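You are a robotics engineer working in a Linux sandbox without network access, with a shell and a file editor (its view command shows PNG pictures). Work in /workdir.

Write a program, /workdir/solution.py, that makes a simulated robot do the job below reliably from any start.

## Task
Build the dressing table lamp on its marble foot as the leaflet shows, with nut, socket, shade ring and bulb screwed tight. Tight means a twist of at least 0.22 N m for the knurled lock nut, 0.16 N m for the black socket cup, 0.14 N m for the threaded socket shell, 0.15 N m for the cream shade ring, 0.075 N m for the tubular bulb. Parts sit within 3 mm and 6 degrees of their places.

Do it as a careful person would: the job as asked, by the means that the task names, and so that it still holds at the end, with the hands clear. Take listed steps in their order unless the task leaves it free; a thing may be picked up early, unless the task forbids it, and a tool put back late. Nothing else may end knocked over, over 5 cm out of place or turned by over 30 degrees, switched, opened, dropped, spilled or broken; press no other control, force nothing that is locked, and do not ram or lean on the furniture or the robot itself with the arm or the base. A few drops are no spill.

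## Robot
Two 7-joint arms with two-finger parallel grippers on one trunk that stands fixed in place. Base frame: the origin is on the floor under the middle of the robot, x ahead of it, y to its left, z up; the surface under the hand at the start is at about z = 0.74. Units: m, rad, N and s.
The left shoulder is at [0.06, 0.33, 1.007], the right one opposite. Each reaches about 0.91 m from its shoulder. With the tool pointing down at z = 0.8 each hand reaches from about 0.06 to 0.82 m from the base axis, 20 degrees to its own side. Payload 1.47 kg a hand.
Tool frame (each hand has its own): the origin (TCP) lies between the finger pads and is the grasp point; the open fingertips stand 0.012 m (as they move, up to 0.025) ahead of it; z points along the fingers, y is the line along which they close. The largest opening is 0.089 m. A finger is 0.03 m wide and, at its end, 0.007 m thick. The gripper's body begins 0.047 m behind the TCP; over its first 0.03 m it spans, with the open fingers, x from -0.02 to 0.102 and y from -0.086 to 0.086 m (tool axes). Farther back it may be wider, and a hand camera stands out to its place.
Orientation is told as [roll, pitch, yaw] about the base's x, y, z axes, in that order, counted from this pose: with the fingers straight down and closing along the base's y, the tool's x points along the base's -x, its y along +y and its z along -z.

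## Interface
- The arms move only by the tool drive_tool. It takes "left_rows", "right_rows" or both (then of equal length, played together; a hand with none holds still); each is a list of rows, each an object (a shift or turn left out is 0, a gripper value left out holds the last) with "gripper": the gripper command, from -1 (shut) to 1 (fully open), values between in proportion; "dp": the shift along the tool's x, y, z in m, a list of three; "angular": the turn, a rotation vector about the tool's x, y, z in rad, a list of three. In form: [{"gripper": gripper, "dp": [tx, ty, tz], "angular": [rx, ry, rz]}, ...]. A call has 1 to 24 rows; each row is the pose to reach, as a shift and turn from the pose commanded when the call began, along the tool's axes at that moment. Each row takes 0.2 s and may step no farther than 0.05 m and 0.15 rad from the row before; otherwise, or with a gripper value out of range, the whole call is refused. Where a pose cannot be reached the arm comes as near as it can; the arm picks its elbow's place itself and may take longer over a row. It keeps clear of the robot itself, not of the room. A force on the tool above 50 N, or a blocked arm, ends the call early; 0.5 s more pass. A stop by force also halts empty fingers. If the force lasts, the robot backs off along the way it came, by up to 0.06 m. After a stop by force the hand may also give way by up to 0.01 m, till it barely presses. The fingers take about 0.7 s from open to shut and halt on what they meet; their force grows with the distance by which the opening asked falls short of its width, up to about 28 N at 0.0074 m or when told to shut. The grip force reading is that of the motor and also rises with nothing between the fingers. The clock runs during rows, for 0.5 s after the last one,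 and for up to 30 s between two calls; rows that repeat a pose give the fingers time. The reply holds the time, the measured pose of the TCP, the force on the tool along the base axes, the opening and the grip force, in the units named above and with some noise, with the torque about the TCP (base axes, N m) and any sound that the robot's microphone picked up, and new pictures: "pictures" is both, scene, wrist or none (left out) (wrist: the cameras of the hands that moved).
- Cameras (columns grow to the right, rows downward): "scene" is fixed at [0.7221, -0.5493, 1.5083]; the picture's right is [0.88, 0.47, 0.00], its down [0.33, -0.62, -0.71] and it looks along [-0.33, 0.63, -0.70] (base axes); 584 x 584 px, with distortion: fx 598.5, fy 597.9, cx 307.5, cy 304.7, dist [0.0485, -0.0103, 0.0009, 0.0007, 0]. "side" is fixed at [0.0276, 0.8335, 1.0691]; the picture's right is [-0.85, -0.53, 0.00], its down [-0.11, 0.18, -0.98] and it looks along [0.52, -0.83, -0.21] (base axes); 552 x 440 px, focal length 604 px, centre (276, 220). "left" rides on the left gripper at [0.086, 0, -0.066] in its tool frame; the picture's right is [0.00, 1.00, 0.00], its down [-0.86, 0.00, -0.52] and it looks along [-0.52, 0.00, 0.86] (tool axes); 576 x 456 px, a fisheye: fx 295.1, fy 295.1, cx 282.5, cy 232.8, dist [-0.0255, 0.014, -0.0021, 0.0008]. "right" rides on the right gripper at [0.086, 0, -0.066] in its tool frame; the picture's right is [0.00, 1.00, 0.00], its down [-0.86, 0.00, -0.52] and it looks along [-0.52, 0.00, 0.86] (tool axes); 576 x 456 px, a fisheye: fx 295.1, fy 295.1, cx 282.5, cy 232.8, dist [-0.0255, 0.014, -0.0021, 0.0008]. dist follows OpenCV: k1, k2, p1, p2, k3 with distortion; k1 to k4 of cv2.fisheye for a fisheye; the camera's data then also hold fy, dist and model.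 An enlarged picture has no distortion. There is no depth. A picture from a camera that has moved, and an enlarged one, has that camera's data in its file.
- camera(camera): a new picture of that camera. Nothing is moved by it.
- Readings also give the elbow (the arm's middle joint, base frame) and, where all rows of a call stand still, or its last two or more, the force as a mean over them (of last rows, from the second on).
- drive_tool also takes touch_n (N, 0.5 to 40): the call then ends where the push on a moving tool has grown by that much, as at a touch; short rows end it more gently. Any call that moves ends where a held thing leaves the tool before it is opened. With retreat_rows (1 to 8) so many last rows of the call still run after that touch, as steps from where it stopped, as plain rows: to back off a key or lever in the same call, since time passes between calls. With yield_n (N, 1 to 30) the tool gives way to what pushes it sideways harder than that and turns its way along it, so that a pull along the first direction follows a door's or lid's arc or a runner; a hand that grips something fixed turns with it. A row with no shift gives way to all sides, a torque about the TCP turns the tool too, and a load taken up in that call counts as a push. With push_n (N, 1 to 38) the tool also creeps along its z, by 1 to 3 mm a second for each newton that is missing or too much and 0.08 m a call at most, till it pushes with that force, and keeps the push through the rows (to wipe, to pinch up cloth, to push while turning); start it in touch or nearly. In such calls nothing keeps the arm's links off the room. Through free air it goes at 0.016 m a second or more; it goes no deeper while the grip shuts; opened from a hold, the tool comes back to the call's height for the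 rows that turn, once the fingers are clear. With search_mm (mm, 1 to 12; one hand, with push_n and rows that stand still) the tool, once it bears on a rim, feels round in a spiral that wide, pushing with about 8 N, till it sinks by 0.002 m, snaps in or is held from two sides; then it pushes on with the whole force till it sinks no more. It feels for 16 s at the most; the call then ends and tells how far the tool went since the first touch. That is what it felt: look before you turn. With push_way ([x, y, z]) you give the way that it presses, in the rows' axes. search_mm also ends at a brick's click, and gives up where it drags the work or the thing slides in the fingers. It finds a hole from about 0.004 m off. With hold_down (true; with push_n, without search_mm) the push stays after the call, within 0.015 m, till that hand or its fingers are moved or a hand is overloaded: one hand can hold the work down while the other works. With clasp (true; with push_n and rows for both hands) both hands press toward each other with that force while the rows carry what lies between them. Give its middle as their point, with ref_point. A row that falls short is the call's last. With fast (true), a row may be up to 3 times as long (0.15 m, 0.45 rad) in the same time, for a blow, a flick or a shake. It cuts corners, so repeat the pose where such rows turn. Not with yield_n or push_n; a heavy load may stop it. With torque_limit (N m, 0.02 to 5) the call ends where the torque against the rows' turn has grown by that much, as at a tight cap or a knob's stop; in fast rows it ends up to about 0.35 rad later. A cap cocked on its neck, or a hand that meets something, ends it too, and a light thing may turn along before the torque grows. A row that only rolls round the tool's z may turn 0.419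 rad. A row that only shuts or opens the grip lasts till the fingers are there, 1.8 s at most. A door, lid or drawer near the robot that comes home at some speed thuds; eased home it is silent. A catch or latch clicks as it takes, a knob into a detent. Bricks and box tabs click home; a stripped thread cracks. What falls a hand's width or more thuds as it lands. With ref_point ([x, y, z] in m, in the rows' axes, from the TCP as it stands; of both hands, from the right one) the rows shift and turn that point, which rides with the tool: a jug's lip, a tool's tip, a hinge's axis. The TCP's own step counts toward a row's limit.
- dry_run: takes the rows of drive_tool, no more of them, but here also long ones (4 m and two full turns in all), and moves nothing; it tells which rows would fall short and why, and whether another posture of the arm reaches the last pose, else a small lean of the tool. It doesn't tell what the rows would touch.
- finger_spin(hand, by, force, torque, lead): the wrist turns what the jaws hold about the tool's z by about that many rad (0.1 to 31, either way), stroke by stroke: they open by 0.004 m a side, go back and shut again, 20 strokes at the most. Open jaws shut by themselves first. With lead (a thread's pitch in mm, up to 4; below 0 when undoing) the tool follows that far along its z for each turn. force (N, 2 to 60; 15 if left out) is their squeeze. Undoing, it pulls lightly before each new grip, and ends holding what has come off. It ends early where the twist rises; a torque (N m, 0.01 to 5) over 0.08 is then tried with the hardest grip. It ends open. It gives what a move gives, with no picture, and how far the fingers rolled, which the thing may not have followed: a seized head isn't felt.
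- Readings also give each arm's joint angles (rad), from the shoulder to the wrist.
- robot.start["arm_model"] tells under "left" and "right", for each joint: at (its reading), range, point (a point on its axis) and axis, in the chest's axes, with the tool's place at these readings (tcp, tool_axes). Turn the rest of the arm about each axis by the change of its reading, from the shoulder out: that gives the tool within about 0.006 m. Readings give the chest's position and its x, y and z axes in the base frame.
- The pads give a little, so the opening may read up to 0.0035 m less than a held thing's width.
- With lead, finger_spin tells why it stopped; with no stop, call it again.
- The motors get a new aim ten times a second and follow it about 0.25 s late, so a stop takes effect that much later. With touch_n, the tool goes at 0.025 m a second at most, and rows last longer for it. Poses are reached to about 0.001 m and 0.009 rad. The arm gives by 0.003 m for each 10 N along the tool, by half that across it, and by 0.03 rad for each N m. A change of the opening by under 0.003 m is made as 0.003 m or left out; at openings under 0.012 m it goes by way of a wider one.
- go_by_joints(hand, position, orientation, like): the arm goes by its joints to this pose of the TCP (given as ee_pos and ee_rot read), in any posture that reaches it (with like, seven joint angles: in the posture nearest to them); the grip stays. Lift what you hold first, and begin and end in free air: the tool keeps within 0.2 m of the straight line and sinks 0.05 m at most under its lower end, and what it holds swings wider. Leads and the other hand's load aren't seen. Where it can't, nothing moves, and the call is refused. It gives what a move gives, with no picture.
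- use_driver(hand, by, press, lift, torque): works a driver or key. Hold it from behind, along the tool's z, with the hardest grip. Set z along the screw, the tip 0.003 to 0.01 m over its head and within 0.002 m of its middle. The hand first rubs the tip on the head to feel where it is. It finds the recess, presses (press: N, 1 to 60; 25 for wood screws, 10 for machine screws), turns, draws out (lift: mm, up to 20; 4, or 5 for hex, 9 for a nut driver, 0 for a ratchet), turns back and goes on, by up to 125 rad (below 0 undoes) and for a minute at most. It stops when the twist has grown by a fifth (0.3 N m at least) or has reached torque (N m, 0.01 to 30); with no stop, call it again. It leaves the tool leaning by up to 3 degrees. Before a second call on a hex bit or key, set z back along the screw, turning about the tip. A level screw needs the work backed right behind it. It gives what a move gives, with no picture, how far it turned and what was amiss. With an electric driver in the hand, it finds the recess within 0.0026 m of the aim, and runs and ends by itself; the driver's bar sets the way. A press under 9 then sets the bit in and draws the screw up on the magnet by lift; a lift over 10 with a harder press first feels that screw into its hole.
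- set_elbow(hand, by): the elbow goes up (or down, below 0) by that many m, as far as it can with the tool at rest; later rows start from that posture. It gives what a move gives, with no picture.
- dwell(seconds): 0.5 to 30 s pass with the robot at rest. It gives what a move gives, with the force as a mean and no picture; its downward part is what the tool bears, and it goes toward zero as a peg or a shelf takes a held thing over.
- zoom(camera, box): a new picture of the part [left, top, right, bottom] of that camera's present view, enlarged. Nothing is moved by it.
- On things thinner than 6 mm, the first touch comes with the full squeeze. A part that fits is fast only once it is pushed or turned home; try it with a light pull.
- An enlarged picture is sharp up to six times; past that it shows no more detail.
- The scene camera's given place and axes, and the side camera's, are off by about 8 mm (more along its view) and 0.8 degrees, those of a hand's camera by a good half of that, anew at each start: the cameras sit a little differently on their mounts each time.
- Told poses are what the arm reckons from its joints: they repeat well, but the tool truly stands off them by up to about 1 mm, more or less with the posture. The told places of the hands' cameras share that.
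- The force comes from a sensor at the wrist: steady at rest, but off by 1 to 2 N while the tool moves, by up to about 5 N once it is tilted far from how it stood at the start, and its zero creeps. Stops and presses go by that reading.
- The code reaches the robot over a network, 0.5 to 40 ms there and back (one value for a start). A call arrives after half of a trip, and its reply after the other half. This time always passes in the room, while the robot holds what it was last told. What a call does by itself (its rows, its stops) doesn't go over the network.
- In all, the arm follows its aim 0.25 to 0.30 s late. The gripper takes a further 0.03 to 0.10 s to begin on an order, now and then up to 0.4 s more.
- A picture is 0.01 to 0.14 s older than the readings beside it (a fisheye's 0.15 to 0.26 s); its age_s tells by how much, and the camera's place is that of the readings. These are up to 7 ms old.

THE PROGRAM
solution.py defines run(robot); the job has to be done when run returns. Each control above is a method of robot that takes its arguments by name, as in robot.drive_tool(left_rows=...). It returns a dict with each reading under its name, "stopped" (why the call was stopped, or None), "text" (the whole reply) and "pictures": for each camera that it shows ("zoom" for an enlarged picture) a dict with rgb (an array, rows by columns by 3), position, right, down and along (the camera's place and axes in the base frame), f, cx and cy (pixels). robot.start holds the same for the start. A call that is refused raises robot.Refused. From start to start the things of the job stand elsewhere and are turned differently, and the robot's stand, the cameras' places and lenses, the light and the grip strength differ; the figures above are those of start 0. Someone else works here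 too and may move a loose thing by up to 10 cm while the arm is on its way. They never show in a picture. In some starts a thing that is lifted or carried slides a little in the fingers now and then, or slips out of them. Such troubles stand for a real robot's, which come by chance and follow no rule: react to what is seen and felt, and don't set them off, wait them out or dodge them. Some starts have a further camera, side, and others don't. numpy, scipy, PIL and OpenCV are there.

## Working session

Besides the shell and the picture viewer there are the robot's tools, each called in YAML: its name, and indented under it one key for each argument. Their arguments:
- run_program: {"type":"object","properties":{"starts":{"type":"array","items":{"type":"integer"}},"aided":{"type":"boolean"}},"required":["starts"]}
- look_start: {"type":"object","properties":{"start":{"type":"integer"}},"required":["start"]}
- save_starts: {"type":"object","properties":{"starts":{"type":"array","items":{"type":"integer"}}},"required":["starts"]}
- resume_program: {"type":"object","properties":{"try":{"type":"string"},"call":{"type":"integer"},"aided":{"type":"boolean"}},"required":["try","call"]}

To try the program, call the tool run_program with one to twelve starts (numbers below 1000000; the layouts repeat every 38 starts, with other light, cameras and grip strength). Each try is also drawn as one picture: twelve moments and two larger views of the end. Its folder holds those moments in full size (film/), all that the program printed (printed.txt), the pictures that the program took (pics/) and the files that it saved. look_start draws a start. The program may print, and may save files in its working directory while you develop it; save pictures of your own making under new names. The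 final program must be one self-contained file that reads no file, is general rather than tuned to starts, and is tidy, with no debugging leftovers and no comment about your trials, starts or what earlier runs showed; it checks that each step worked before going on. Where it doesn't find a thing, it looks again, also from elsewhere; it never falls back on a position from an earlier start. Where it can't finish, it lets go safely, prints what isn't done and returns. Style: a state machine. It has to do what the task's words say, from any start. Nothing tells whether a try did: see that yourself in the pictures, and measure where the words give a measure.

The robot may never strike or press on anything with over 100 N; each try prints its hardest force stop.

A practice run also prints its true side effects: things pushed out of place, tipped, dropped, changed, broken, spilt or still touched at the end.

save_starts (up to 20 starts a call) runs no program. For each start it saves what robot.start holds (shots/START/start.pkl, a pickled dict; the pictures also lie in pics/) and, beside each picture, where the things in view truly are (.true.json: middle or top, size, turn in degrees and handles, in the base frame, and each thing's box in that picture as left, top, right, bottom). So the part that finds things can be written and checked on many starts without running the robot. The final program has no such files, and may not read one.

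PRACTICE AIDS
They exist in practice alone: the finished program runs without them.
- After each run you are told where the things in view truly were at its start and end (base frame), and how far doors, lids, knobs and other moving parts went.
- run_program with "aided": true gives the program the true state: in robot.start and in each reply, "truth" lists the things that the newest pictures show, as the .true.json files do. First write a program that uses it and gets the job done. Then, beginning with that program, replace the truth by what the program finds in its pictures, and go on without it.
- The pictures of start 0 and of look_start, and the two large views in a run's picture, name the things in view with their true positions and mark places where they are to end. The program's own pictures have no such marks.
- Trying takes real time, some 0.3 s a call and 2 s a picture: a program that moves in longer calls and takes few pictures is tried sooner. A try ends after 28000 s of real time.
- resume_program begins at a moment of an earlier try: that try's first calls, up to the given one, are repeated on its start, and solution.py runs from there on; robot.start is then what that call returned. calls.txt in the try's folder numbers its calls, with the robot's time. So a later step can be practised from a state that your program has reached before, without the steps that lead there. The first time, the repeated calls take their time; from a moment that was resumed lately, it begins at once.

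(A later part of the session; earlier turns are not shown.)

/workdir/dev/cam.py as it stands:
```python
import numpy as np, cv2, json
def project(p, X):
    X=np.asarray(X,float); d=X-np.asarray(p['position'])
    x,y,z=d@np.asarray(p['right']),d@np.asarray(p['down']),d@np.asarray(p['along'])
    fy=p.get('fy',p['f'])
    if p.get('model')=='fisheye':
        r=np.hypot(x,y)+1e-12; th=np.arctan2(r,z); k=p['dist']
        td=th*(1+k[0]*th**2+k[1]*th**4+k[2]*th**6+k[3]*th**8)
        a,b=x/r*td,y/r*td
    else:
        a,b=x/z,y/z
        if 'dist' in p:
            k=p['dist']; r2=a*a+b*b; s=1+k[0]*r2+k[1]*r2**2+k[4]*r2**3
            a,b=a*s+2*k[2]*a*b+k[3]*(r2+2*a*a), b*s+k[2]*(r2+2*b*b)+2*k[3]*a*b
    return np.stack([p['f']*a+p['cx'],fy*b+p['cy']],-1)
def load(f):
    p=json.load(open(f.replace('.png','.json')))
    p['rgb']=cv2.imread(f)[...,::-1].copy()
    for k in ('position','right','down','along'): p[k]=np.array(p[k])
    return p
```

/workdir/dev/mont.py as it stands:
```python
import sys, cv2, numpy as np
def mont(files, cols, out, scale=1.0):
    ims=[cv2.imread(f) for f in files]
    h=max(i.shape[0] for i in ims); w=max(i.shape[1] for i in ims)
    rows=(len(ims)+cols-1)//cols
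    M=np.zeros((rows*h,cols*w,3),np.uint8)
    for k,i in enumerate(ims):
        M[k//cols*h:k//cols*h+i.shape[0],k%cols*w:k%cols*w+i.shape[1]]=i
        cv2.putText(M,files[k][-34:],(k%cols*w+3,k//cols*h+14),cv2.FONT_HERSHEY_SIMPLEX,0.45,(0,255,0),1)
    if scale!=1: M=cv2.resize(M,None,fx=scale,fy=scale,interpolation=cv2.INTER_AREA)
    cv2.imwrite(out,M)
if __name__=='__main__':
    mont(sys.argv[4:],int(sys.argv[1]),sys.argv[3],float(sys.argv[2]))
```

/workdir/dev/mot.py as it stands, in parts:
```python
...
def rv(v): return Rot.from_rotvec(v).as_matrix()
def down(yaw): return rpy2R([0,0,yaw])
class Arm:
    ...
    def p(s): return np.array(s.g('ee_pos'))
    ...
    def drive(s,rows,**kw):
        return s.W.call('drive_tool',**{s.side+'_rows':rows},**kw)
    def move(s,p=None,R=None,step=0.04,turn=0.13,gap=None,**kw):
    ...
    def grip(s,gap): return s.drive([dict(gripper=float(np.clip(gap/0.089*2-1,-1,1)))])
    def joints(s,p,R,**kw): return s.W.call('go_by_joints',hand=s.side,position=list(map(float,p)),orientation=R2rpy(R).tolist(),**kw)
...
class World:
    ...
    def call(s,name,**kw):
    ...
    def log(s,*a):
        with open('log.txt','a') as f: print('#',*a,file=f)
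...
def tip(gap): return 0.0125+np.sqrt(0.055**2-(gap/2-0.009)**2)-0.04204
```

```bash
cd /workdir; d=$(ls -d runs/* | tail -1); grep -E "^#|touch_n': 8|\['|stopped" $d/log.txt | cut -c1-430; python3 dev/mont.py 3 0.7 dev/m1.png $d/pics/*zoom.png
```

```text
# plinth
9 1.4s camera l {'camera': 'left'}  ['taken']
14 9.2s drive_tool l {'touch_n': 8} [0.4879, 0.0147, 0.8062] [0.0, -0.548, -0.002] [-0.4, 0.8, -0.4] [-0.08, -0.03, -0.03] 0.042 stopped in row 15 (left hand): the force on the tool changed by as much as was asked; the commanded pose now l 
# bottom at [0.4927 0.0143 0.7764]
# ball
25 0.8s camera l {'camera': 'left'}  ['taken']
30 9.7s drive_tool l {'touch_n': 8} [0.4888, 0.0149, 0.8204] [-0.002, -0.55, 0.005] [-0.7, -0.8, 0.2] [-0.06, -0.02, -0.05] 0.0504 stopped in row 13 (left hand): the force on the tool changed by as much as was asked; the commanded pose now l 
# bottom at [0.4928 0.015  0.7872]
# spacer
41 1.1s camera l {'camera': 'left'}  ['taken']
46 6.4s drive_tool l {'touch_n': 8} [0.4877, 0.0147, 0.8528] [-0.002, -0.549, -0.002] [-0.2, 0.6, 1.0] [-0.02, 0.09, -0.03] 0.0244 stopped in row 10 (left hand): the force on the tool changed by as much as was asked; the commanded pose now l 
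# bottom at [0.493  0.0154 0.8229]
# drum
60 5.1s drive_tool l {'touch_n': 8} [0.4926, 0.0142, 0.8572] [-0.002, -0.003, 0.007] [-0.3, 0.7, 0.5] [-0.07, -0.02, 0.01] 0.0437 stopped in row 9 (left hand): the force on the tool changed by as much as was asked; the commanded pose now li 
# bottom at [0.4927 0.0148 0.8323]
# spacer
73 5.0s drive_tool l {'touch_n': 8} [0.494, 0.0144, 0.8781] [0.003, 0.0, -0.002] [0.1, 0.4, 0.9] [-0.01, 0.02, 0.01] 0.0248 stopped in row 7 (left hand): the force on the tool changed by as much as was asked; the commanded pose now li 
# bottom at [0.4936 0.0148 0.8511]
# bead
86 5.4s drive_tool l {'touch_n': 8} [0.4938, 0.015, 0.8896] [-0.005, -0.004, -0.005] [-0.5, -0.7, 1.1] [-0.04, -0.02, 0.0] 0.0348 stopped in row 6 (left hand): the force on the tool changed by as much as was asked; the commanded pose now li 
# bottom at [0.4932 0.0146 0.8615]
# nut
99 2.8s drive_tool l {'touch_n': 8} [0.4929, 0.0146, 0.9155] [-0.005, 0.001, -0.007] [-0.2, 1.0, 0.9] [-0.07, -0.02, -0.01] 0.0281 stopped in row 4 (left hand): the force on the tool changed by as much as was asked; the commanded pose now li 
# bottom at [0.4928 0.0152 0.8887]
100 39.2s finger_spin l {'by': 6.28, 'lead': 1.5, 'torque': 0.26} [0.4934, 0.0146, 0.9147] [0.0, 0.002, -0.005] [0.3, 0.4, 0.6] [-0.05, 0.04, 0.0] 0.042  ['fingers rolled: 6.283', 'strokes: 3']
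101 0.8s camera s {'camera': 'side'}  ['taken']
# [{'name': 'walnut drum', 'centre': [0.494, 0.015, 0.842], 'size': [0.044, 0.044, 0.018], 'yaw': -66.0, 'tilt': 0, 'foot_top_z': [0.833, 0.851]}, {'name': 'knurled lock nut', 'centre': [0.493, 0.015, 0.893], 'size': [0.028, 0.028, 0.01], 'yaw': -119.0, 'tilt': 0, 'foot_top_z': [0.888, 0.898]}, {'name': 'marble lamp foot', 'centre': [0.493, 0.015, 0.825], 'size': [0.14, 0.14, 0.153], 'yaw': -90.0, 'tilt': 0, 'foot_top_z': [0.7
102 41.9s finger_spin l {'by': 6.28, 'lead': 1.5, 'torque': 0.26} [0.4928, 0.0145, 0.9138] [0.007, 0.0, -0.007] [0.3, 0.5, 0.3] [-0.07, 0.05, 0.0] 0.042  ['fingers rolled: 6.283', 'strokes: 3']
103 0.7s camera s {'camera': 'side'}  ['taken']
# [{'name': 'walnut drum', 'centre': [0.494, 0.015, 0.842], 'size': [0.044, 0.044, 0.018], 'yaw': -66.0, 'tilt': 0, 'foot_top_z': [0.833, 0.851]}, {'name': 'knurled lock nut', 'centre': [0.493, 0.015, 0.892], 'size': [0.028, 0.028, 0.01], 'yaw': -119.0, 'tilt': 0, 'foot_top_z': [0.887, 0.897]}, {'name': 'marble lamp foot', 'centre': [0.493, 0.015, 0.825], 'size': [0.14, 0.14, 0.153], 'yaw': -90.0, 'tilt': 0, 'foot_top_z': [0.7
104 37.9s finger_spin l {'by': 6.28, 'lead': 1.5, 'torque': 0.26} [0.493, 0.0144, 0.9128] [0.009, -0.005, -0.005] [0.1, 0.7, 0.9] [-0.1, 0.01, 0.0] 0.042  ['fingers rolled: 6.283', 'strokes: 3']
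105 0.8s camera s {'camera': 'side'}  ['taken']
# [{'name': 'walnut drum', 'centre': [0.494, 0.015, 0.842], 'size': [0.044, 0.044, 0.018], 'yaw': -66.0, 'tilt': 0, 'foot_top_z': [0.833, 0.851]}, {'name': 'knurled lock nut', 'centre': [0.493, 0.015, 0.891], 'size': [0.028, 0.028, 0.01], 'yaw': -118.0, 'tilt': 0, 'foot_top_z': [0.886, 0.896]}, {'name': 'marble lamp foot', 'centre': [0.493, 0.015, 0.825], 'size': [0.14, 0.14, 0.153], 'yaw': -90.0, 'tilt': 0, 'foot_top_z': [0.7
106 38.1s finger_spin l {'by': 6.28, 'lead': 1.5, 'torque': 0.26} [0.4939, 0.0144, 0.9123] [0.004, -0.005, 0.0] [0.0, 0.4, 0.9] [-0.05, 0.01, -0.01] 0.042  ['fingers rolled: 6.283', 'strokes: 3']
107 0.8s camera s {'camera': 'side'}  ['taken']
# [{'name': 'walnut drum', 'centre': [0.494, 0.015, 0.842], 'size': [0.044, 0.044, 0.018], 'yaw': -66.0, 'tilt': 0, 'foot_top_z': [0.833, 0.851]}, {'name': 'knurled lock nut', 'centre': [0.493, 0.015, 0.89], 'size': [0.028, 0.028, 0.01], 'yaw': -117.0, 'tilt': 0, 'foot_top_z': [0.885, 0.895]}, {'name': 'marble lamp foot', 'centre': [0.493, 0.015, 0.825], 'size': [0.14, 0.14, 0.153], 'yaw': -90.0, 'tilt': 0, 'foot_top_z': [0.74
```

View /workdir/dev/m1.png

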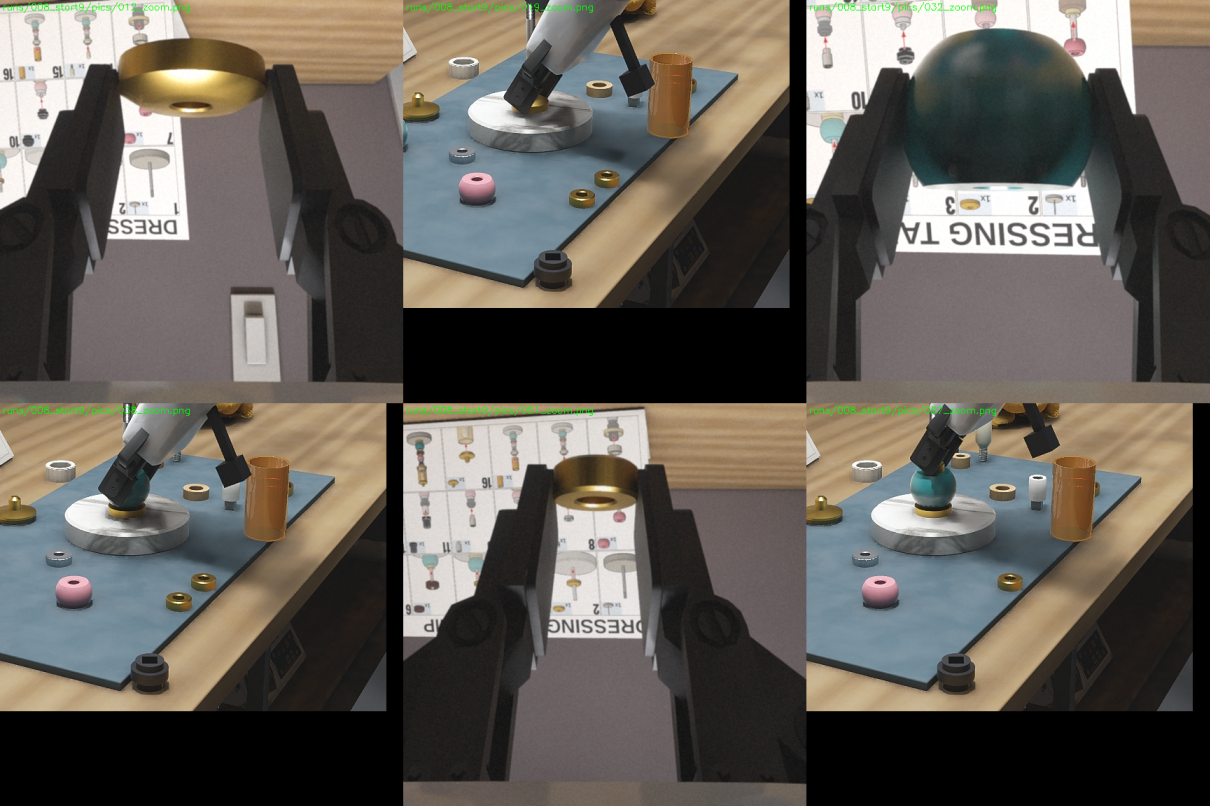

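```bash
cd /workdir
cat > solution.py <<'E'
import os, sys, numpy as np, cv2, pickle
sys.path.insert(0,'/workdir/dev')
from mot import *
def run(robot):
    W=World(robot)
    F=np.array([0.4932,0.0152])
    def tr(*ns):
        r=W.call('camera',camera='side')
        W.log([(t['name'],t['centre'],t['yaw'],t['tilt'],t['foot_top_z']) for t in r['truth'] if any(n in t['name'] for n in ns+('foot',))])
        return r['truth']
    A=W.L
    W.call('finger_spin',hand='left',by=20,lead=1.0,torque=0.26); tr('nut')
    A.move(np.r_[A.p[:2],1.0],down(0))
    def fetch(A,b,d,h,yaw,zs,ztop):
        b=np.array(b); R=down(yaw); off=np.array([0,0,h+tip(d)])
        A.move(np.r_[b[:2],0.97],R,gap=d+0.016)
        A.move(b+off+[0,0,0.02],R); A.move(b+off,R,touch_n=5); A.move(b+off,R)
        A.grip(0); off=A.p-b
        A.move(np.r_[A.p[:2],zs+0.03+off[2]],R)
        s=np.r_[F,zs]
        A.move(s+off+[0,0,0.03],R); A.move(s+off,R);A.move(s+off,R)
        A.move(np.r_[F,ztop]+off,R,touch_n=8,step=0.01)
        W.log('bottom at',A.p-off)
    fetch(A,[0.327,0.304,0.740],0.032,0.0085,-1.0,0.908,0.88); tr('cup')
    # own stroke
    A.move(R=down(0.0))
    for k in range(2):
        rows=[dict(angular=[0,0,0.4*i],dp=[0,0,0.001*0.4*i/6.28]) for i in range(1,14)]
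        A.drive(rows,torque_limit=0.08); tr('cup')
        A.grip(0.042)
        A.drive([dict(angular=[0,0,-0.4*i]) for i in range(1,14)])
        A.move(np.r_[F,A.p[2]],down(0))
        A.grip(0.029)
    W.call('finger_spin',hand='left',by=31,lead=1.0,torque=0.19); T=tr('cup')
E
```

```text
(no output)
```

resume_program:
  try: "008_start9"
  call: 107
  aided: true

```text
start 9: the program ran to its end; ended at 404 s after 29 calls; force stops 0; side effects: none; picture: runs/009_start9/film.png
truly, at the start (base frame, m): brass plinth middle [0.393, 0.255, 0.755], turned -90.0 degrees; teal ceramic ball middle [0.608, 0.138, 0.767], turned -13.0 degrees; brass spacer middle [0.361, 0.167, 0.754], turned -169.0 degrees; walnut drum middle [0.584, 0.236, 0.758], turned -60.0 degrees; brass spacer middle [0.358, 0.113, 0.754], turned 22.0 degrees; pink ceramic bead middle [0.455, 0.205, 0.76], turned 12.0 degrees; porcelain core middle [0.419, -0.114, 0.769], turned -81.0 degrees; brass gallery dish middle [0.397, -0.196, 0.754], turned 83.0 degrees; amber glass chimney middle [0.354, -0.055, 0.791], turned 159.0 degrees; brass crown middle [0.63, 0.034, 0.763], turned -157.0 degrees; knurled lock nut middle [0.518, 0.125, 0.754], turned -119.0 degrees; black socket cup middle [0.327, 0.304, 0.752], turned 27.0 degrees; threaded socket shell middle [0.612, -0.264, 0.767], turned 55.0 degrees; cream shade ring middle [0.673, -0.146, 0.749], turned 175.0 degrees; tubular bulb middle [0.555, -0.259, 0.783], turned -80.0 degrees; marble lamp foot middle [0.493, 0.015, 0.825], turned -90.0 degrees
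truly, at the end (base frame, m): brass plinth middle [0.493, 0.015, 0.781], turned -90.0 degrees; teal ceramic ball middle [0.493, 0.015, 0.805], turned -13.0 degrees; brass spacer middle [0.494, 0.015, 0.828], turned -169.0 degrees; walnut drum middle [0.494, 0.015, 0.842], turned -66.0 degrees; brass spacer middle [0.494, 0.015, 0.856], turned 21.0 degrees; pink ceramic bead middle [0.493, 0.015, 0.872], turned 12.0 degrees; porcelain core middle [0.419, -0.114, 0.769], turned -81.0 degrees; brass gallery dish middle [0.397, -0.196, 0.754], turned 82.0 degrees; amber glass chimney middle [0.354, -0.055, 0.791], turned 159.0 degrees; brass crown middle [0.63, 0.034, 0.763], turned -157.0 degrees; knurled lock nut middle [0.493, 0.015, 0.888], turned -129.0 degrees; black socket cup middle [0.493, 0.015, 0.906], turned 30.0 degrees; threaded socket shell middle [0.612, -0.264, 0.767], turned 55.0 degrees; cream shade ring middle [0.673, -0.146, 0.749], turned 175.0 degrees; tubular bulb middle [0.555, -0.259, 0.783], turned -80.0 degrees; marble lamp foot middle [0.493, 0.015, 0.825], turned -90.0 degrees
```

```bash
cd /workdir; d=$(ls -d runs/* | tail -1); echo $d; grep -v camera $d/log.txt | cut -c1-400
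```

```text
runs/009_start9
1 78.2s finger_spin l {'by': 20, 'lead': 1.0, 'torque': 0.26} [0.4928, 0.0142, 0.9102] [-0.003, -0.005, 0.647] [0.1, 0.3, 0.3] [-0.05, 0.02, -0.01] 0.0424 the twist at the wrist rose to the torque asked for ['fingers rolled: 12.06', 'strokes: 6']
# [('walnut drum', [0.494, 0.015, 0.842], -66.0, 0, [0.833, 0.851]), ('knurled lock nut', [0.493, 0.015, 0.888], -128.0, 0, [0.883, 0.893]), ('marble lamp foot', [0.493, 0.015, 0.825], -90.0, 0, [0.749, 0.902])]
3 0.9s drive_tool l  [0.4929, 0.0145, 1.0] [-0.002, 0.0, 0.0] [0.1, 0.4, 0.4] [-0.05, 0.0, 0.01] 0.0424  
4 1.7s drive_tool l  [0.3278, 0.3056, 0.9708] [0.0, -0.003, -0.998] [0.0, 0.7, 0.6] [-0.1, 0.0, 0.0] 0.0484  
5 0.9s drive_tool l  [0.3269, 0.3021, 0.794] [-0.003, 0.007, -1.0] [0.1, 0.6, 0.8] [-0.09, 0.01, 0.01] 0.0484  
6 0.8s drive_tool l {'touch_n': 5} [0.3266, 0.3018, 0.793] [-0.002, 0.009, -1.0] [0.2, 0.4, 1.0] [-0.06, 0.03, 0.0] 0.0484  ['left hand out of reach, approached as far as the arm can: row 1 (row 1: joint 2, 7 at its end (1 is at the shoulder); short by 0.021 m and 0.017 rad)']
7 0.6s drive_tool l  [0.3262, 0.3008, 0.7849] [0.001, 0.007, -0.995] [0.2, 0.5, 0.6] [-0.08, 0.02, 0.01] 0.0484  ['left hand out of reach, approached as far as the arm can: row 1 (row 1: joint 2, 7 at its end (1 is at the shoulder); short by 0.011 m and 0.017 rad)']
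8 0.9s drive_tool l  [0.3262, 0.301, 0.785] [0.002, 0.007, -0.993] [0.1, 0.6, 0.8] [-0.11, 0.04, 0.0] 0.024  
9 1.8s drive_tool l  [0.326, 0.3004, 0.9831] [0.002, 0.005, -1.002] [0.0, 0.5, 0.2] [-0.08, -0.01, 0.0] 0.024  
10 2.5s drive_tool l  [0.4932, 0.0123, 0.9843] [-0.002, -0.002, -1.0] [0.2, 0.4, 0.5] [-0.07, 0.02, 0.0] 0.024  
11 0.7s drive_tool l  [0.4926, 0.0119, 0.9531] [0.002, -0.004, -1.0] [0.1, 0.4, 0.6] [-0.08, 0.01, 0.01] 0.024  
12 0.6s drive_tool l  [0.4928, 0.0129, 0.9525] [0.003, -0.002, -1.0] [0.3, 0.5, 0.7] [-0.09, 0.05, 0.0] 0.024  
13 2.3s drive_tool l {'touch_n': 8} [0.4943, 0.013, 0.9421] [0.003, 0.002, -0.998] [2.8, 0.7, 1.2] [-0.1, 0.0, -0.02] 0.024 stopped in row 3 (left hand): the force on the tool changed by as much as was asked; the commanded pose now li 
# bottom at [0.4951 0.016  0.8971]
# [('black socket cup', [0.493, 0.015, 0.909], 29.0, 0, [0.897, 0.922]), ('marble lamp foot', [0.493, 0.015, 0.825], -90.0, 0, [0.749, 0.902])]
15 4.7s drive_tool l  [0.4933, 0.0147, 0.9415] [0.005, 0.005, -0.004] [0.8, 5.0, 1.0] [0.01, 0.05, -0.12] 0.0236  
16 8.5s drive_tool l {'torque_limit': 0.08} [0.4933, 0.0146, 0.941] [0.0, 0.003, -1.32] [3.6, 3.0, 1.4] [-0.06, -0.13, 0.02] 0.0236  ['left hand out of reach, approached as far as the arm can: row 4 (row 4: joint 7 at its end (1 is at the shoulder); short by 0.001 m and 0.279 rad)']
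# [('black socket cup', [0.493, 0.015, 0.909], -45.0, 0, [0.897, 0.921]), ('marble lamp foot', [0.493, 0.015, 0.825], -90.0, 0, [0.749, 0.902])]
18 2.1s drive_tool l  [0.4932, 0.0148, 0.941] [0.0, 0.003, -1.32] [0.2, 0.7, 0.6] [-0.11, 0.03, 0.0] 0.0415  
19 2.0s drive_tool l  [0.4912, 0.0132, 0.9412] [-0.002, -0.003, -2.403] [0.1, 0.5, 0.5] [-0.08, 0.01, 0.0] 0.0415  
20 2.0s drive_tool l  [0.4927, 0.0151, 0.9415] [-0.009, 0.0, -0.885] [0.3, 0.2, 0.7] [-0.03, 0.03, 0.0] 0.0415  ['left hand out of reach, approached as far as the arm can: row 13 (row 13: joint 1, 7 at its end (1 is at the shoulder); short by 0.001 m and 0.122 rad)']
21 0.7s drive_tool l  [0.4929, 0.0151, 0.9414] [-0.009, 0.0, -0.885] [0.3, 0.4, 0.8] [-0.06, 0.04, 0.0] 0.0288  
22 3.1s drive_tool l {'torque_limit': 0.08} [0.4927, 0.0149, 0.941] [-0.005, 0.007, 0.192] [0.1, 0.2, 0.6] [-0.03, 0.01, 0.0] 0.0288  
# [('black socket cup', [0.493, 0.015, 0.909], -51.0, 0, [0.897, 0.921]), ('marble lamp foot', [0.493, 0.015, 0.825], -90.0, 0, [0.749, 0.902])]
24 0.6s drive_tool l  [0.4926, 0.0148, 0.9408] [-0.005, 0.007, 0.193] [0.0, 0.4, 0.5] [-0.06, 0.0, 0.0] 0.0415  
25 1.8s drive_tool l  [0.492, 0.0151, 0.9404] [-0.005, 0.003, -0.883] [0.2, 0.0, 0.6] [-0.02, 0.04, 0.0] 0.0415  
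26 0.4s drive_tool l  [0.4923, 0.0153, 0.9402] [-0.005, 0.003, -0.885] [0.3, 0.6, 0.6] [-0.09, 0.05, 0.01] 0.0415  ['left hand out of reach, approached as far as the arm can: row 1 (row 1: joint 1, 7 at its end (1 is at the shoulder); short by 0.001 m and 0.122 rad)']
27 0.6s drive_tool l  [0.4926, 0.0164, 0.9403] [-0.012, -0.002, -0.885] [0.2, 0.4, 0.9] [-0.05, 0.03, 0.0] 0.0288  
28 71.9s finger_spin l {'by': 31, 'lead': 1.0, 'torque': 0.19} [0.4938, 0.0139, 0.9387] [0.019, 0.005, 1.629] [-0.1, 0.6, 0.6] [-0.09, -0.01, 0.01] 0.0355 the twist at the wrist rose to the torque asked for ['fingers rolled: 17.104', 'strokes: 7']
# [('black socket cup', [0.493, 0.015, 0.906], 30.0, 0, [0.894, 0.918]), ('marble lamp foot', [0.493, 0.015, 0.825], -90.0, 0, [0.749, 0.902])]
```

```bash
cd /workdir
cat >> dev/mot.py <<'E'
class Kin:
    def __init__(s,m,chest):
        s.at=np.array(m['at']); s.lim=np.array(m['range']); s.pt=np.array(m['point'])+chest; s.ax=np.array(m['axis'],float)
        s.ax/=np.linalg.norm(s.ax,axis=1)[:,None]
        s.tcp=np.array(m['tcp'])+chest; s.R=np.array(m['tool_axes']).T
    def fk(s,q):
        R=np.eye(3); t=np.zeros(3); P=[];A=[]
        for i in range(7):
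            P.append(R@s.pt[i]+t); A.append(R@s.ax[i])
            Ri=cv2.Rodrigues(s.ax[i]*(q[i]-s.at[i]))[0]
            t=t+R@(s.pt[i]-Ri@s.pt[i]); R=R@Ri
        return R@s.tcp+t,R@s.R,np.array(P),np.array(A)
    def ik(s,p,R,q,n=60):
        q=np.array(q,float)
        for i in range(n):
            p0,R1,P,A=s.fk(q)
            e=np.r_[p-p0,0.3*cv2.Rodrigues(R@R1.T)[0].ravel()]
            J=np.vstack([np.cross(A,p0-P).T,0.3*A.T])
            Ji=J.T@np.linalg.inv(J@J.T+1e-4*np.eye(6))
            g=-0.3*q*np.array([0,0,1,0,0.3,0,0])
            d=Ji@e+(np.eye(7)-Ji@J)@g*(i<n-5)
            q=np.clip(q+d*min(1,0.4/np.abs(d).max()),s.lim[:,0],s.lim[:,1])
        return q,np.linalg.norm(e)
E
cat > dev/t1.py <<'E'
import pickle
from mot import *
d=pickle.load(open('/workdir/shots/9/start.pkl','rb'))
np.set_printoptions(precision=2,suppress=True)
for side,sg in(('left',1),('right',-1)):
    K=Kin(d['arm_model'][side],np.array(d['chest position']))
    print(side,np.array(d[side+'_joint angles']),K.fk(np.array([0,0,0,1.2,0,1.2,0.]))[:2])
    for p,yaw in(([0.4,0.33*sg,1.05],np.pi),([0.49,0.0,0.95],np.pi),([0.49,0.0,0.95],np.pi/2),([0.25,0.3*sg,0.77],np.pi/2),([0.72,0.0,0.77],np.pi/2),([0.72,-0.2*sg,0.77],np.pi/2)):
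        q,e=K.ik(np.array(p),down(yaw),[0,0,0,1.2,0,1.2,0.]); print(p,round(yaw,2),q,round(e,4),K.fk(q)[2][3])
E
cd dev; python3 t1.py
```

```text
left [ 1.07 -0.56 -0.59  2.12 -0.3   1.51 -2.57] (array([0.63, 0.33, 1.37]), array([[ 0.74, -0.  ,  0.68],
       [-0.  , -1.  ,  0.  ],
       [ 0.68, -0.  , -0.74]]))
[0.4, 0.33, 1.05] 3.14 [-0.   -0.47 -0.    2.25  0.    1.36 -0.  ] 0.0 [-0.03  0.33  1.29]
[0.49, 0.0, 0.95] 3.14 [0.65 0.25 0.   1.77 0.   1.12 0.65] 0.0 [0.16 0.25 1.28]
[0.49, 0.0, 0.95] 1.57 [ 0.65  0.25  0.    1.77  0.    1.12 -0.92] 0.0 [0.16 0.25 1.28]
[0.25, 0.3, 0.77] 1.57 [ 0.16 -0.58 -0.    3.16  0.    0.5  -1.41] 0.0414 [-0.06  0.35  1.28]
[0.72, 0.0, 0.77] 1.57 [ 0.46  1.34 -0.    0.47  0.    1.33 -1.11] 0.0178 [0.33 0.2  1.02]
[0.72, -0.2, 0.77] 1.57 [ 0.68  1.41 -0.    0.37  0.    1.28 -0.89] 0.1117 [0.29 0.14 1.  ]
right [ 1.14 -0.21 -0.61  2.05 -0.13  1.27 -2.57] (array([ 0.63, -0.33,  1.37]), array([[ 0.74,  0.  ,  0.68],
       [-0.  , -1.  ,  0.  ],
       [ 0.68, -0.  , -0.74]]))
[0.4, -0.33, 1.05] 3.14 [-0.   -0.47  0.    2.25 -0.    1.36 -0.  ] 0.0 [-0.03 -0.33  1.29]
[0.49, 0.0, 0.95] 3.14 [ 0.65  0.25  0.    1.77 -0.    1.12  0.65] 0.0 [ 0.16 -0.25  1.28]
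[0.49, 0.0, 0.95] 1.57 [ 0.65  0.25  0.    1.77 -0.    1.12  2.23] 0.0 [ 0.16 -0.25  1.28]
[0.25, -0.3, 0.77] 1.57 [ 0.16 -0.58  0.    3.16  0.    0.5   1.73] 0.0417 [-0.06 -0.35  1.28]
[0.72, 0.0, 0.77] 1.57 [ 0.46  1.55 -0.    0.09  0.    1.49  2.03] 0.013 [ 0.32 -0.2   0.96]
[0.72, 0.2, 0.77] 1.57 [ 0.67  1.29  0.01  0.58 -0.01  1.24  2.25] 0.1162 [ 0.29 -0.14  1.04]
```

```bash
cd /workdir
cat > solution.py <<'E'
import os, sys, numpy as np, cv2, pickle
sys.path.insert(0,'/workdir/dev')
from mot import *
def run(robot):
    W=World(robot)
    F=np.array([0.4932,0.0152])
    def tr(*ns):
        r=W.call('camera',camera='side')
        W.log([(t['name'],t['centre'],t['yaw'],t['tilt'],t['foot_top_z']) for t in r['truth'] if any(n in t['name'] for n in ns+('marble',))])
        W.call('zoom',camera='side',box=[250,120,400,270])
        return r['truth']
    A=W.L
    A.move(np.r_[A.p[:2],1.05]); A.joints([0.4,0.33,1.05],down(-1.57),like=[0,-0.47,0,2.25,0,1.36,1.57])
    A=W.Rt
    A.joints([0.4,-0.33,1.05],down(-1.57),like=[0,-0.47,0,2.25,0,1.36,-1.57])
    def fetch(A,b,d,h,yaw,yaw2,zs,ztop):
        b=np.array(b); R=down(yaw); off=np.array([0,0,h+tip(d)])
        A.move(np.r_[b[:2],max(A.p[2],1.0)],R,gap=d+0.014)
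        A.move(b+off+[0,0,0.02],R); A.move(b+off,R,touch_n=5); A.move(b+off,R)
        A.grip(0); off=A.p-b; W.log('joints',A.g('joint angles'))
        A.move(np.r_[A.p[:2],zs+0.03+off[2]],R)
        R=down(yaw2); off=rv([0,0,yaw2-yaw])@off
        s=np.r_[F,zs]
        A.move(s+off+[0,0,0.03],R); A.move(s+off,R);A.move(s+off,R)
        for k in range(2):
            A.move(np.r_[F,ztop]+off,R,touch_n=8,step=0.01)
            W.log('bottom at',A.p-off,A.g('joint angles'))
    def leave(d):
        A.grip(d+0.014); A.move(A.p+[0,0,0.07])
    fetch(A,[0.419,-0.114,0.749],0.021,0.015,-0.6,-0.6+0.367,0.924,0.9); tr('core','cup'); leave(0.021); tr('core')
    fetch(A,[0.612,-0.264,0.749],0.027,0.012,-1.2,-1.2,0.952,0.9); tr('shell')
    W.call('finger_spin',hand='right',by=31,lead=1.5,torque=0.17); tr('shell'); leave(0.027)
    A.move(R=down(-2.5))
    fetch(A,[0.397,-0.196,0.749],0.056,0.001,-1.2,-1.2,0.954,0.91); leave(0.056); tr('dish')
    fetch(A,[0.673,-0.146,0.740],0.040,0.0105,-0.3,-1.2,0.954,0.91); tr('ring')
    W.call('finger_spin',hand='right',by=31,lead=2,torque=0.18); tr('ring')
E
```

```text
(no output)
```

resume_program:
  try: "009_start9"
  call: 136
  aided: true

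```text
start 9: the program ran to its end; ended at 630 s after 70 calls; force stops 0; side effects: none; picture: runs/010_start9/film.png
truly, at the start (base frame, m): brass plinth middle [0.393, 0.255, 0.755], turned -90.0 degrees; teal ceramic ball middle [0.608, 0.138, 0.767], turned -13.0 degrees; brass spacer middle [0.361, 0.167, 0.754], turned -169.0 degrees; walnut drum middle [0.584, 0.236, 0.758], turned -60.0 degrees; brass spacer middle [0.358, 0.113, 0.754], turned 22.0 degrees; pink ceramic bead middle [0.455, 0.205, 0.76], turned 12.0 degrees; porcelain core middle [0.419, -0.114, 0.769], turned -81.0 degrees; brass gallery dish middle [0.397, -0.196, 0.754], turned 83.0 degrees; amber glass chimney middle [0.354, -0.055, 0.791], turned 159.0 degrees; brass crown middle [0.63, 0.034, 0.763], turned -157.0 degrees; knurled lock nut middle [0.518, 0.125, 0.754], turned -119.0 degrees; black socket cup middle [0.327, 0.304, 0.752], turned 27.0 degrees; threaded socket shell middle [0.612, -0.264, 0.767], turned 55.0 degrees; cream shade ring middle [0.673, -0.146, 0.749], turned 175.0 degrees; tubular bulb middle [0.555, -0.259, 0.783], turned -80.0 degrees; marble lamp foot middle [0.493, 0.015, 0.825], turned -90.0 degrees
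truly, at the end (base frame, m): brass plinth middle [0.494, 0.015, 0.781], turned -90.0 degrees; teal ceramic ball middle [0.494, 0.015, 0.805], turned -13.0 degrees; brass spacer middle [0.494, 0.015, 0.828], turned -170.0 degrees; walnut drum middle [0.494, 0.015, 0.842], turned -66.0 degrees; brass spacer middle [0.494, 0.015, 0.856], turned 21.0 degrees; pink ceramic bead middle [0.494, 0.015, 0.872], turned 12.0 degrees; porcelain core middle [0.494, 0.015, 0.925], turned -63.0 degrees; brass gallery dish middle [0.494, 0.016, 0.928], turned 80.0 degrees; amber glass chimney middle [0.354, -0.055, 0.791], turned 159.0 degrees; brass crown middle [0.63, 0.034, 0.763], turned -157.0 degrees; knurled lock nut middle [0.493, 0.015, 0.888], turned -129.0 degrees; black socket cup middle [0.493, 0.015, 0.906], turned 28.0 degrees; threaded socket shell middle [0.493, 0.015, 0.931], turned 61.0 degrees; cream shade ring middle [0.493, 0.015, 0.935], turned 113.0 degrees; tubular bulb middle [0.555, -0.259, 0.783], turned -80.0 degrees; marble lamp foot middle [0.493, 0.015, 0.825], turned -90.0 degrees
```

```bash
cd /workdir; d=$(ls -d runs/* | tail -1); echo $d; tail -2 runs/009_start9/calls.txt; grep -E "^#|touch_n': 8|\['|stopped|spin" $d/log.txt | grep -v camera | sed 's/stopped in row.*changed by.*/TOUCH/' | cut -c1-300
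```

```text
runs/010_start9
135 404.2 s finger_spin
136 404.3 s camera
# joints [0.354, 0.164, 0.182, 2.431, -0.051, 0.55, -1.972]
13 3.5s drive_tool r {'touch_n': 8} [0.4931, 0.0152, 0.9453] [0.0, 0.0, -0.234] [0.4, -0.8, 0.3] [0.06, 0.08, 0.01] 0.0204 TOUCH
# bottom at [0.49298508 0.01494156 0.9053    ] [0.431, 0.307, 0.278, 1.724, -0.093, 1.122, -2.171]
14 4.0s drive_tool r {'touch_n': 8} [0.4931, 0.0152, 0.9453] [0.0, 0.0, -0.234] [0.4, -0.8, 0.5] [0.06, 0.07, 0.01] 0.0204 TOUCH
# bottom at [0.49298508 0.01494156 0.9053    ] [0.429, 0.307, 0.278, 1.724, -0.094, 1.122, -2.171]
# [('porcelain core', [0.493, 0.015, 0.925], -61.0, 0, [0.905, 0.945]), ('black socket cup', [0.493, 0.015, 0.906], 30.0, 0, [0.894, 0.918]), ('marble lamp foot', [0.493, 0.015, 0.825], -90.0, 0, [0.749, 0.902])]
# [('porcelain core', [0.493, 0.015, 0.925], -61.0, 0, [0.905, 0.945]), ('marble lamp foot', [0.493, 0.015, 0.825], -90.0, 0, [0.749, 0.902])]
# joints [0.129, 0.525, -0.012, 1.88, 0.009, 0.735, -1.824]
30 3.7s drive_tool r {'touch_n': 8} [0.4932, 0.0147, 0.9537] [0.007, -0.001, -1.199] [0.3, -0.3, -0.3] [0.07, 0.06, 0.0] 0.0264 TOUCH
# bottom at [0.4931 0.0153 0.917 ] [0.461, 0.291, 0.243, 1.721, -0.08, 1.133, -1.215]
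31 2.2s drive_tool r {'touch_n': 8} [0.4933, 0.0147, 0.9537] [0.005, 0.0, -1.201] [-0.1, -0.8, 1.0] [0.08, 0.06, 0.0] 0.0264 TOUCH
# bottom at [0.4932 0.0153 0.917 ] [0.459, 0.293, 0.243, 1.717, -0.079, 1.136, -1.216]
# [('threaded socket shell', [0.493, 0.015, 0.935], 55.0, 0, [0.917, 0.953]), ('marble lamp foot', [0.493, 0.015, 0.825], -90.0, 0, [0.749, 0.902])]
34 97.6s finger_spin r {'by': 31, 'lead': 1.5, 'torque': 0.17} [0.4934, 0.0147, 0.9511] [0.003, 0.002, 2.942] [0.0, -0.4, -0.2] [0.06, 0.01, 0.0] 0.04 the twist at the wrist rose to the torque asked for ['fingers rolled: 18.867', 'strokes: 8']
# [('threaded socket shell', [0.493, 0.015, 0.931], 63.0, 0, [0.913, 0.949]), ('marble lamp foot', [0.493, 0.015, 0.825], -90.0, 0, [0.749, 0.902])]
# joints [0.326, 0.066, 0.051, 2.635, -0.007, 0.442, -1.559]
49 3.8s drive_tool r {'touch_n': 8} [0.4937, 0.0155, 0.9455] [-0.005, 0.0, -1.197] [0.4, -0.6, 0.5] [0.06, 0.08, 0.01] 0.0559 TOUCH
# bottom at [0.4932 0.0155 0.9223] [0.471, 0.309, 0.229, 1.716, -0.073, 1.129, -1.223]
50 2.8s drive_tool r {'touch_n': 8} [0.4937, 0.0155, 0.9457] [0.007, 0.002, -1.204] [0.3, -0.6, 0.1] [0.06, 0.06, 0.01] 0.0559 TOUCH
# bottom at [0.4932 0.0155 0.9225] [0.471, 0.3, 0.229, 1.731, -0.075, 1.112, -1.213]
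# [('brass gallery dish', [0.494, 0.016, 0.928], 82.0, 0, [0.923, 0.933]), ('marble lamp foot', [0.493, 0.015, 0.825], -90.0, 0, [0.749, 0.902])]
# joints [0.141, 0.817, 0.202, 1.431, -0.182, 0.915, -2.452]
64 3.3s drive_tool r {'touch_n': 8} [0.4931, 0.0152, 0.9651] [0.0, 0.002, -1.204] [0.2, -0.5, 0.5] [0.03, 0.07, 0.0] 0.0389 TOUCH
# bottom at [0.49295698 0.01457586 0.9311    ] [0.44, 0.291, 0.267, 1.686, -0.082, 1.173, -1.21]
65 2.8s drive_tool r {'touch_n': 8} [0.4931, 0.0154, 0.9651] [-0.002, 0.0, -1.199] [0.1, -0.8, 0.5] [0.05, 0.07, 0.01] 0.0389 TOUCH
# bottom at [0.49295698 0.01477586 0.9311    ] [0.44, 0.295, 0.269, 1.682, -0.084, 1.176, -1.213]
# [('cream shade ring', [0.493, 0.015, 0.941], 125.0, 0, [0.932, 0.951]), ('marble lamp foot', [0.493, 0.015, 0.825], -90.0, 0, [0.749, 0.902])]
68 195.3s finger_spin r {'by': 31, 'lead': 2, 'torque': 0.18} [0.4932, 0.0148, 0.9598] [-0.002, 0.004, 2.771] [0.2, -0.6, -0.1] [0.1, 0.03, 0.0] 0.058 the twist at the wrist rose to the torque asked for ['fingers rolled: 18.867', 'strokes: 8']
# [('cream shade ring', [0.493, 0.015, 0.935], 113.0, 0, [0.926, 0.945]), ('marble lamp foot', [0.493, 0.015, 0.825], -90.0, 0, [0.749, 0.902])]
```

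```bash
cd /workdir
python3 - <<'E'
s=open('/workdir/solution.py').read()
a=s.index("    A=W.L\n"); b=s.index("    def fetch")
s=s[:a]+"    A=W.Rt\n"+s[b:]
a=s.index("    fetch(A,[0.419")
s=s[:a]+'''    A.move(A.p+[0,0,0.07]); A.move(R=down(-2.3))
    fetch(A,[0.555,-0.259,0.749],0.022,0.034,-1.5,-1.2,0.954,0.9); tr('bulb')
    W.call('finger_spin',hand='right',by=31,lead=2.5,torque=0.095); tr('bulb'); leave(0.022)
    y=A.g('ee_rot')[2]; y=y-6.283 if y>0.6 else y
    A.move(R=down((y-1.2)/2)); A.move(np.r_[A.p[:2],1.08])
    fetch(A,[0.354,-0.055,0.749],0.048,0.05,-1.2,-1.2,1.0,0.91); leave(0.048); tr('chim')
    A.move(np.r_[A.p[:2],1.08])
    fetch(A,[0.63,0.034,0.749],0.014,0.0145,-0.2,-1.2,1.02,0.99); leave(0.014); tr('crown','chim')
'''
open('/workdir/solution.py','w').write(s)
E
tail -1 runs/010_start9/calls.txt
```

```text
206 629.8 s zoom
```

resume_program:
  try: "010_start9"
  call: 206
  aided: true

```text
start 9: the program ran to its end; ended at 696 s after 53 calls; force stops 0; side effects: none; picture: runs/011_start9/film.png
truly, at the start (base frame, m): brass plinth middle [0.393, 0.255, 0.755], turned -90.0 degrees; teal ceramic ball middle [0.608, 0.138, 0.767], turned -13.0 degrees; brass spacer middle [0.361, 0.167, 0.754], turned -169.0 degrees; walnut drum middle [0.584, 0.236, 0.758], turned -60.0 degrees; brass spacer middle [0.358, 0.113, 0.754], turned 22.0 degrees; pink ceramic bead middle [0.455, 0.205, 0.76], turned 12.0 degrees; porcelain core middle [0.419, -0.114, 0.769], turned -81.0 degrees; brass gallery dish middle [0.397, -0.196, 0.754], turned 83.0 degrees; amber glass chimney middle [0.354, -0.055, 0.791], turned 159.0 degrees; brass crown middle [0.63, 0.034, 0.763], turned -157.0 degrees; knurled lock nut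 middle [0.518, 0.125, 0.754], turned -119.0 degrees; black socket cup middle [0.327, 0.304, 0.752], turned 27.0 degrees; threaded socket shell middle [0.612, -0.264, 0.767], turned 55.0 degrees; cream shade ring middle [0.673, -0.146, 0.749], turned 175.0 degrees; tubular bulb middle [0.555, -0.259, 0.783], turned -80.0 degrees; marble lamp foot middle [0.493, 0.015, 0.825], turned -90.0 degrees
truly, at the end (base frame, m): brass plinth middle [0.494, 0.016, 0.781], turned -90.0 degrees; teal ceramic ball middle [0.494, 0.016, 0.805], turned -13.0 degrees; brass spacer middle [0.494, 0.015, 0.828], turned -170.0 degrees; walnut drum middle [0.494, 0.015, 0.842], turned -66.0 degrees; brass spacer middle [0.494, 0.015, 0.856], turned 21.0 degrees; pink ceramic bead middle [0.494, 0.015, 0.872], turned 12.0 degrees; porcelain core middle [0.493, 0.015, 0.925], turned -67.0 degrees; brass gallery dish middle [0.397, -0.196, 0.754], turned 82.0 degrees; amber glass chimney middle [0.494, 0.015, 0.891], turned 154.0 degrees; brass crown middle [0.494, 0.015, 1.012], turned 146.0 degrees; knurled lock nut middle [0.493, 0.015, 0.888], turned -129.0 degrees; black socket cup middle [0.493, 0.015, 0.906], turned 28.0 degrees; threaded socket shell middle [0.493, 0.015, 0.931], turned 52.0 degrees; cream shade ring middle [0.673, -0.146, 0.749], turned 175.0 degrees; tubular bulb middle [0.493, 0.015, 0.964], turned -59.0 degrees; marble lamp foot middle [0.493, 0.015, 0.825], turned -90.0 degrees
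```

```bash
cd /workdir; d=$(ls -d runs/* | tail -1); echo $d; grep -E "^#|touch_n': 8|\['|stopped|spin" $d/log.txt | grep -v -E "camera|joints" | sed 's/stopped in row.*changed by.*/TOUCH/' | cut -c1-300; python3 dev/mont.py 4 0.7 dev/m1.png $d/pics/*zoom.png
```

```text
runs/011_start9
12 3.4s drive_tool r {'touch_n': 8} [0.4938, 0.0156, 0.9944] [0.0, 0.0, -1.194] [0.4, -0.6, 0.2] [0.07, 0.07, 0.01] 0.0211 TOUCH
# bottom at [0.49334501 0.01504055 0.935     ] [0.419, 0.283, 0.297, 1.616, -0.086, 1.255, -1.218]
13 2.7s drive_tool r {'touch_n': 8} [0.4939, 0.0158, 0.9944] [0.0, 0.0, -1.202] [0.6, -0.7, 0.7] [0.05, 0.11, 0.01] 0.0211 TOUCH
# bottom at [0.49344501 0.01524055 0.935     ] [0.419, 0.283, 0.297, 1.616, -0.087, 1.255, -1.21]
# [('tubular bulb', [0.494, 0.015, 0.969], -54.0, 1, [0.935, 1.003]), ('marble lamp foot', [0.493, 0.015, 0.825], -90.0, 0, [0.749, 0.902])]
16 91.3s finger_spin r {'by': 31, 'lead': 2.5, 'torque': 0.095} [0.4935, 0.0141, 0.9895] [-0.007, 0.002, 2.758] [0.1, -0.4, -0.2] [0.05, 0.02, 0.01] 0.0324 the twist at the wrist rose to the torque asked for ['fingers rolled: 12.689', 'strokes: 6']
# [('tubular bulb', [0.493, 0.015, 0.964], -59.0, 0, [0.93, 0.998]), ('marble lamp foot', [0.493, 0.015, 0.825], -90.0, 0, [0.749, 0.902])]
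32 3.9s drive_tool r {'touch_n': 8} [0.4941, 0.0148, 0.9829] [0.002, 0.0, -1.199] [0.1, -0.5, -1.0] [0.07, 0.03, 0.01] 0.0468  
# bottom at [0.4934 0.015  0.909 ] [0.424, 0.284, 0.286, 1.648, -0.084, 1.22, -1.215]
33 0.6s drive_tool r {'touch_n': 8} [0.494, 0.0149, 0.9837] [0.002, 0.0, -1.199] [0.1, -0.6, -1.1] [0.08, 0.02, 0.01] 0.0468  
# bottom at [0.4933 0.0151 0.9098] [0.424, 0.283, 0.286, 1.646, -0.084, 1.222, -1.215]
# [('amber glass chimney', [0.494, 0.015, 0.891], 154.0, 1, [0.849, 0.934]), ('marble lamp foot', [0.493, 0.015, 0.825], -90.0, 0, [0.749, 0.902])]
39 1.4s drive_tool r  [0.589, 0.0284, 1.0804] [-0.002, 0.002, -0.494] [0.3, -0.8, -0.4] [0.12, 0.05, 0.01] 0.0281  ['right hand out of reach, approached as far as the arm can: row 6 (row 6: the arm is stretched; short by 0.007 m and 0.052 rad)']
44 2.6s drive_tool r  [0.6297, 0.0332, 1.008] [0.0, -0.002, -0.204] [-0.1, -0.2, -1.0] [0.03, -0.01, 0.01] 0.0139  ['right hand out of reach, approached as far as the arm can: row 6 (row 6: the arm is stretched; short by 0.008 m and 0.0 rad)']
48 2.6s drive_tool r {'touch_n': 8} [0.4947, 0.0151, 1.0381] [0.011, 0.0, -1.201] [-0.4, -0.5, 0.2] [0.05, -0.03, 0.01] 0.0139 TOUCH
# bottom at [0.49403923 0.01538876 0.9982    ] [0.496, 0.262, 0.209, 1.515, -0.059, 1.36, -1.23]
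49 2.5s drive_tool r {'touch_n': 8} [0.4941, 0.0149, 1.0381] [0.003, 0.0, -1.201] [0.1, -0.5, 0.6] [0.05, 0.01, 0.01] 0.0139 TOUCH
# bottom at [0.49343923 0.01518876 0.9982    ] [0.494, 0.265, 0.211, 1.51, -0.058, 1.368, -1.23]
# [('amber glass chimney', [0.494, 0.015, 0.891], 154.0, 1, [0.849, 0.934]), ('brass crown', [0.494, 0.015, 1.012], 146.0, 0, [0.998, 1.026]), ('marble lamp foot', [0.493, 0.015, 0.825], -90.0, 0, [0.749, 0.902])]
```

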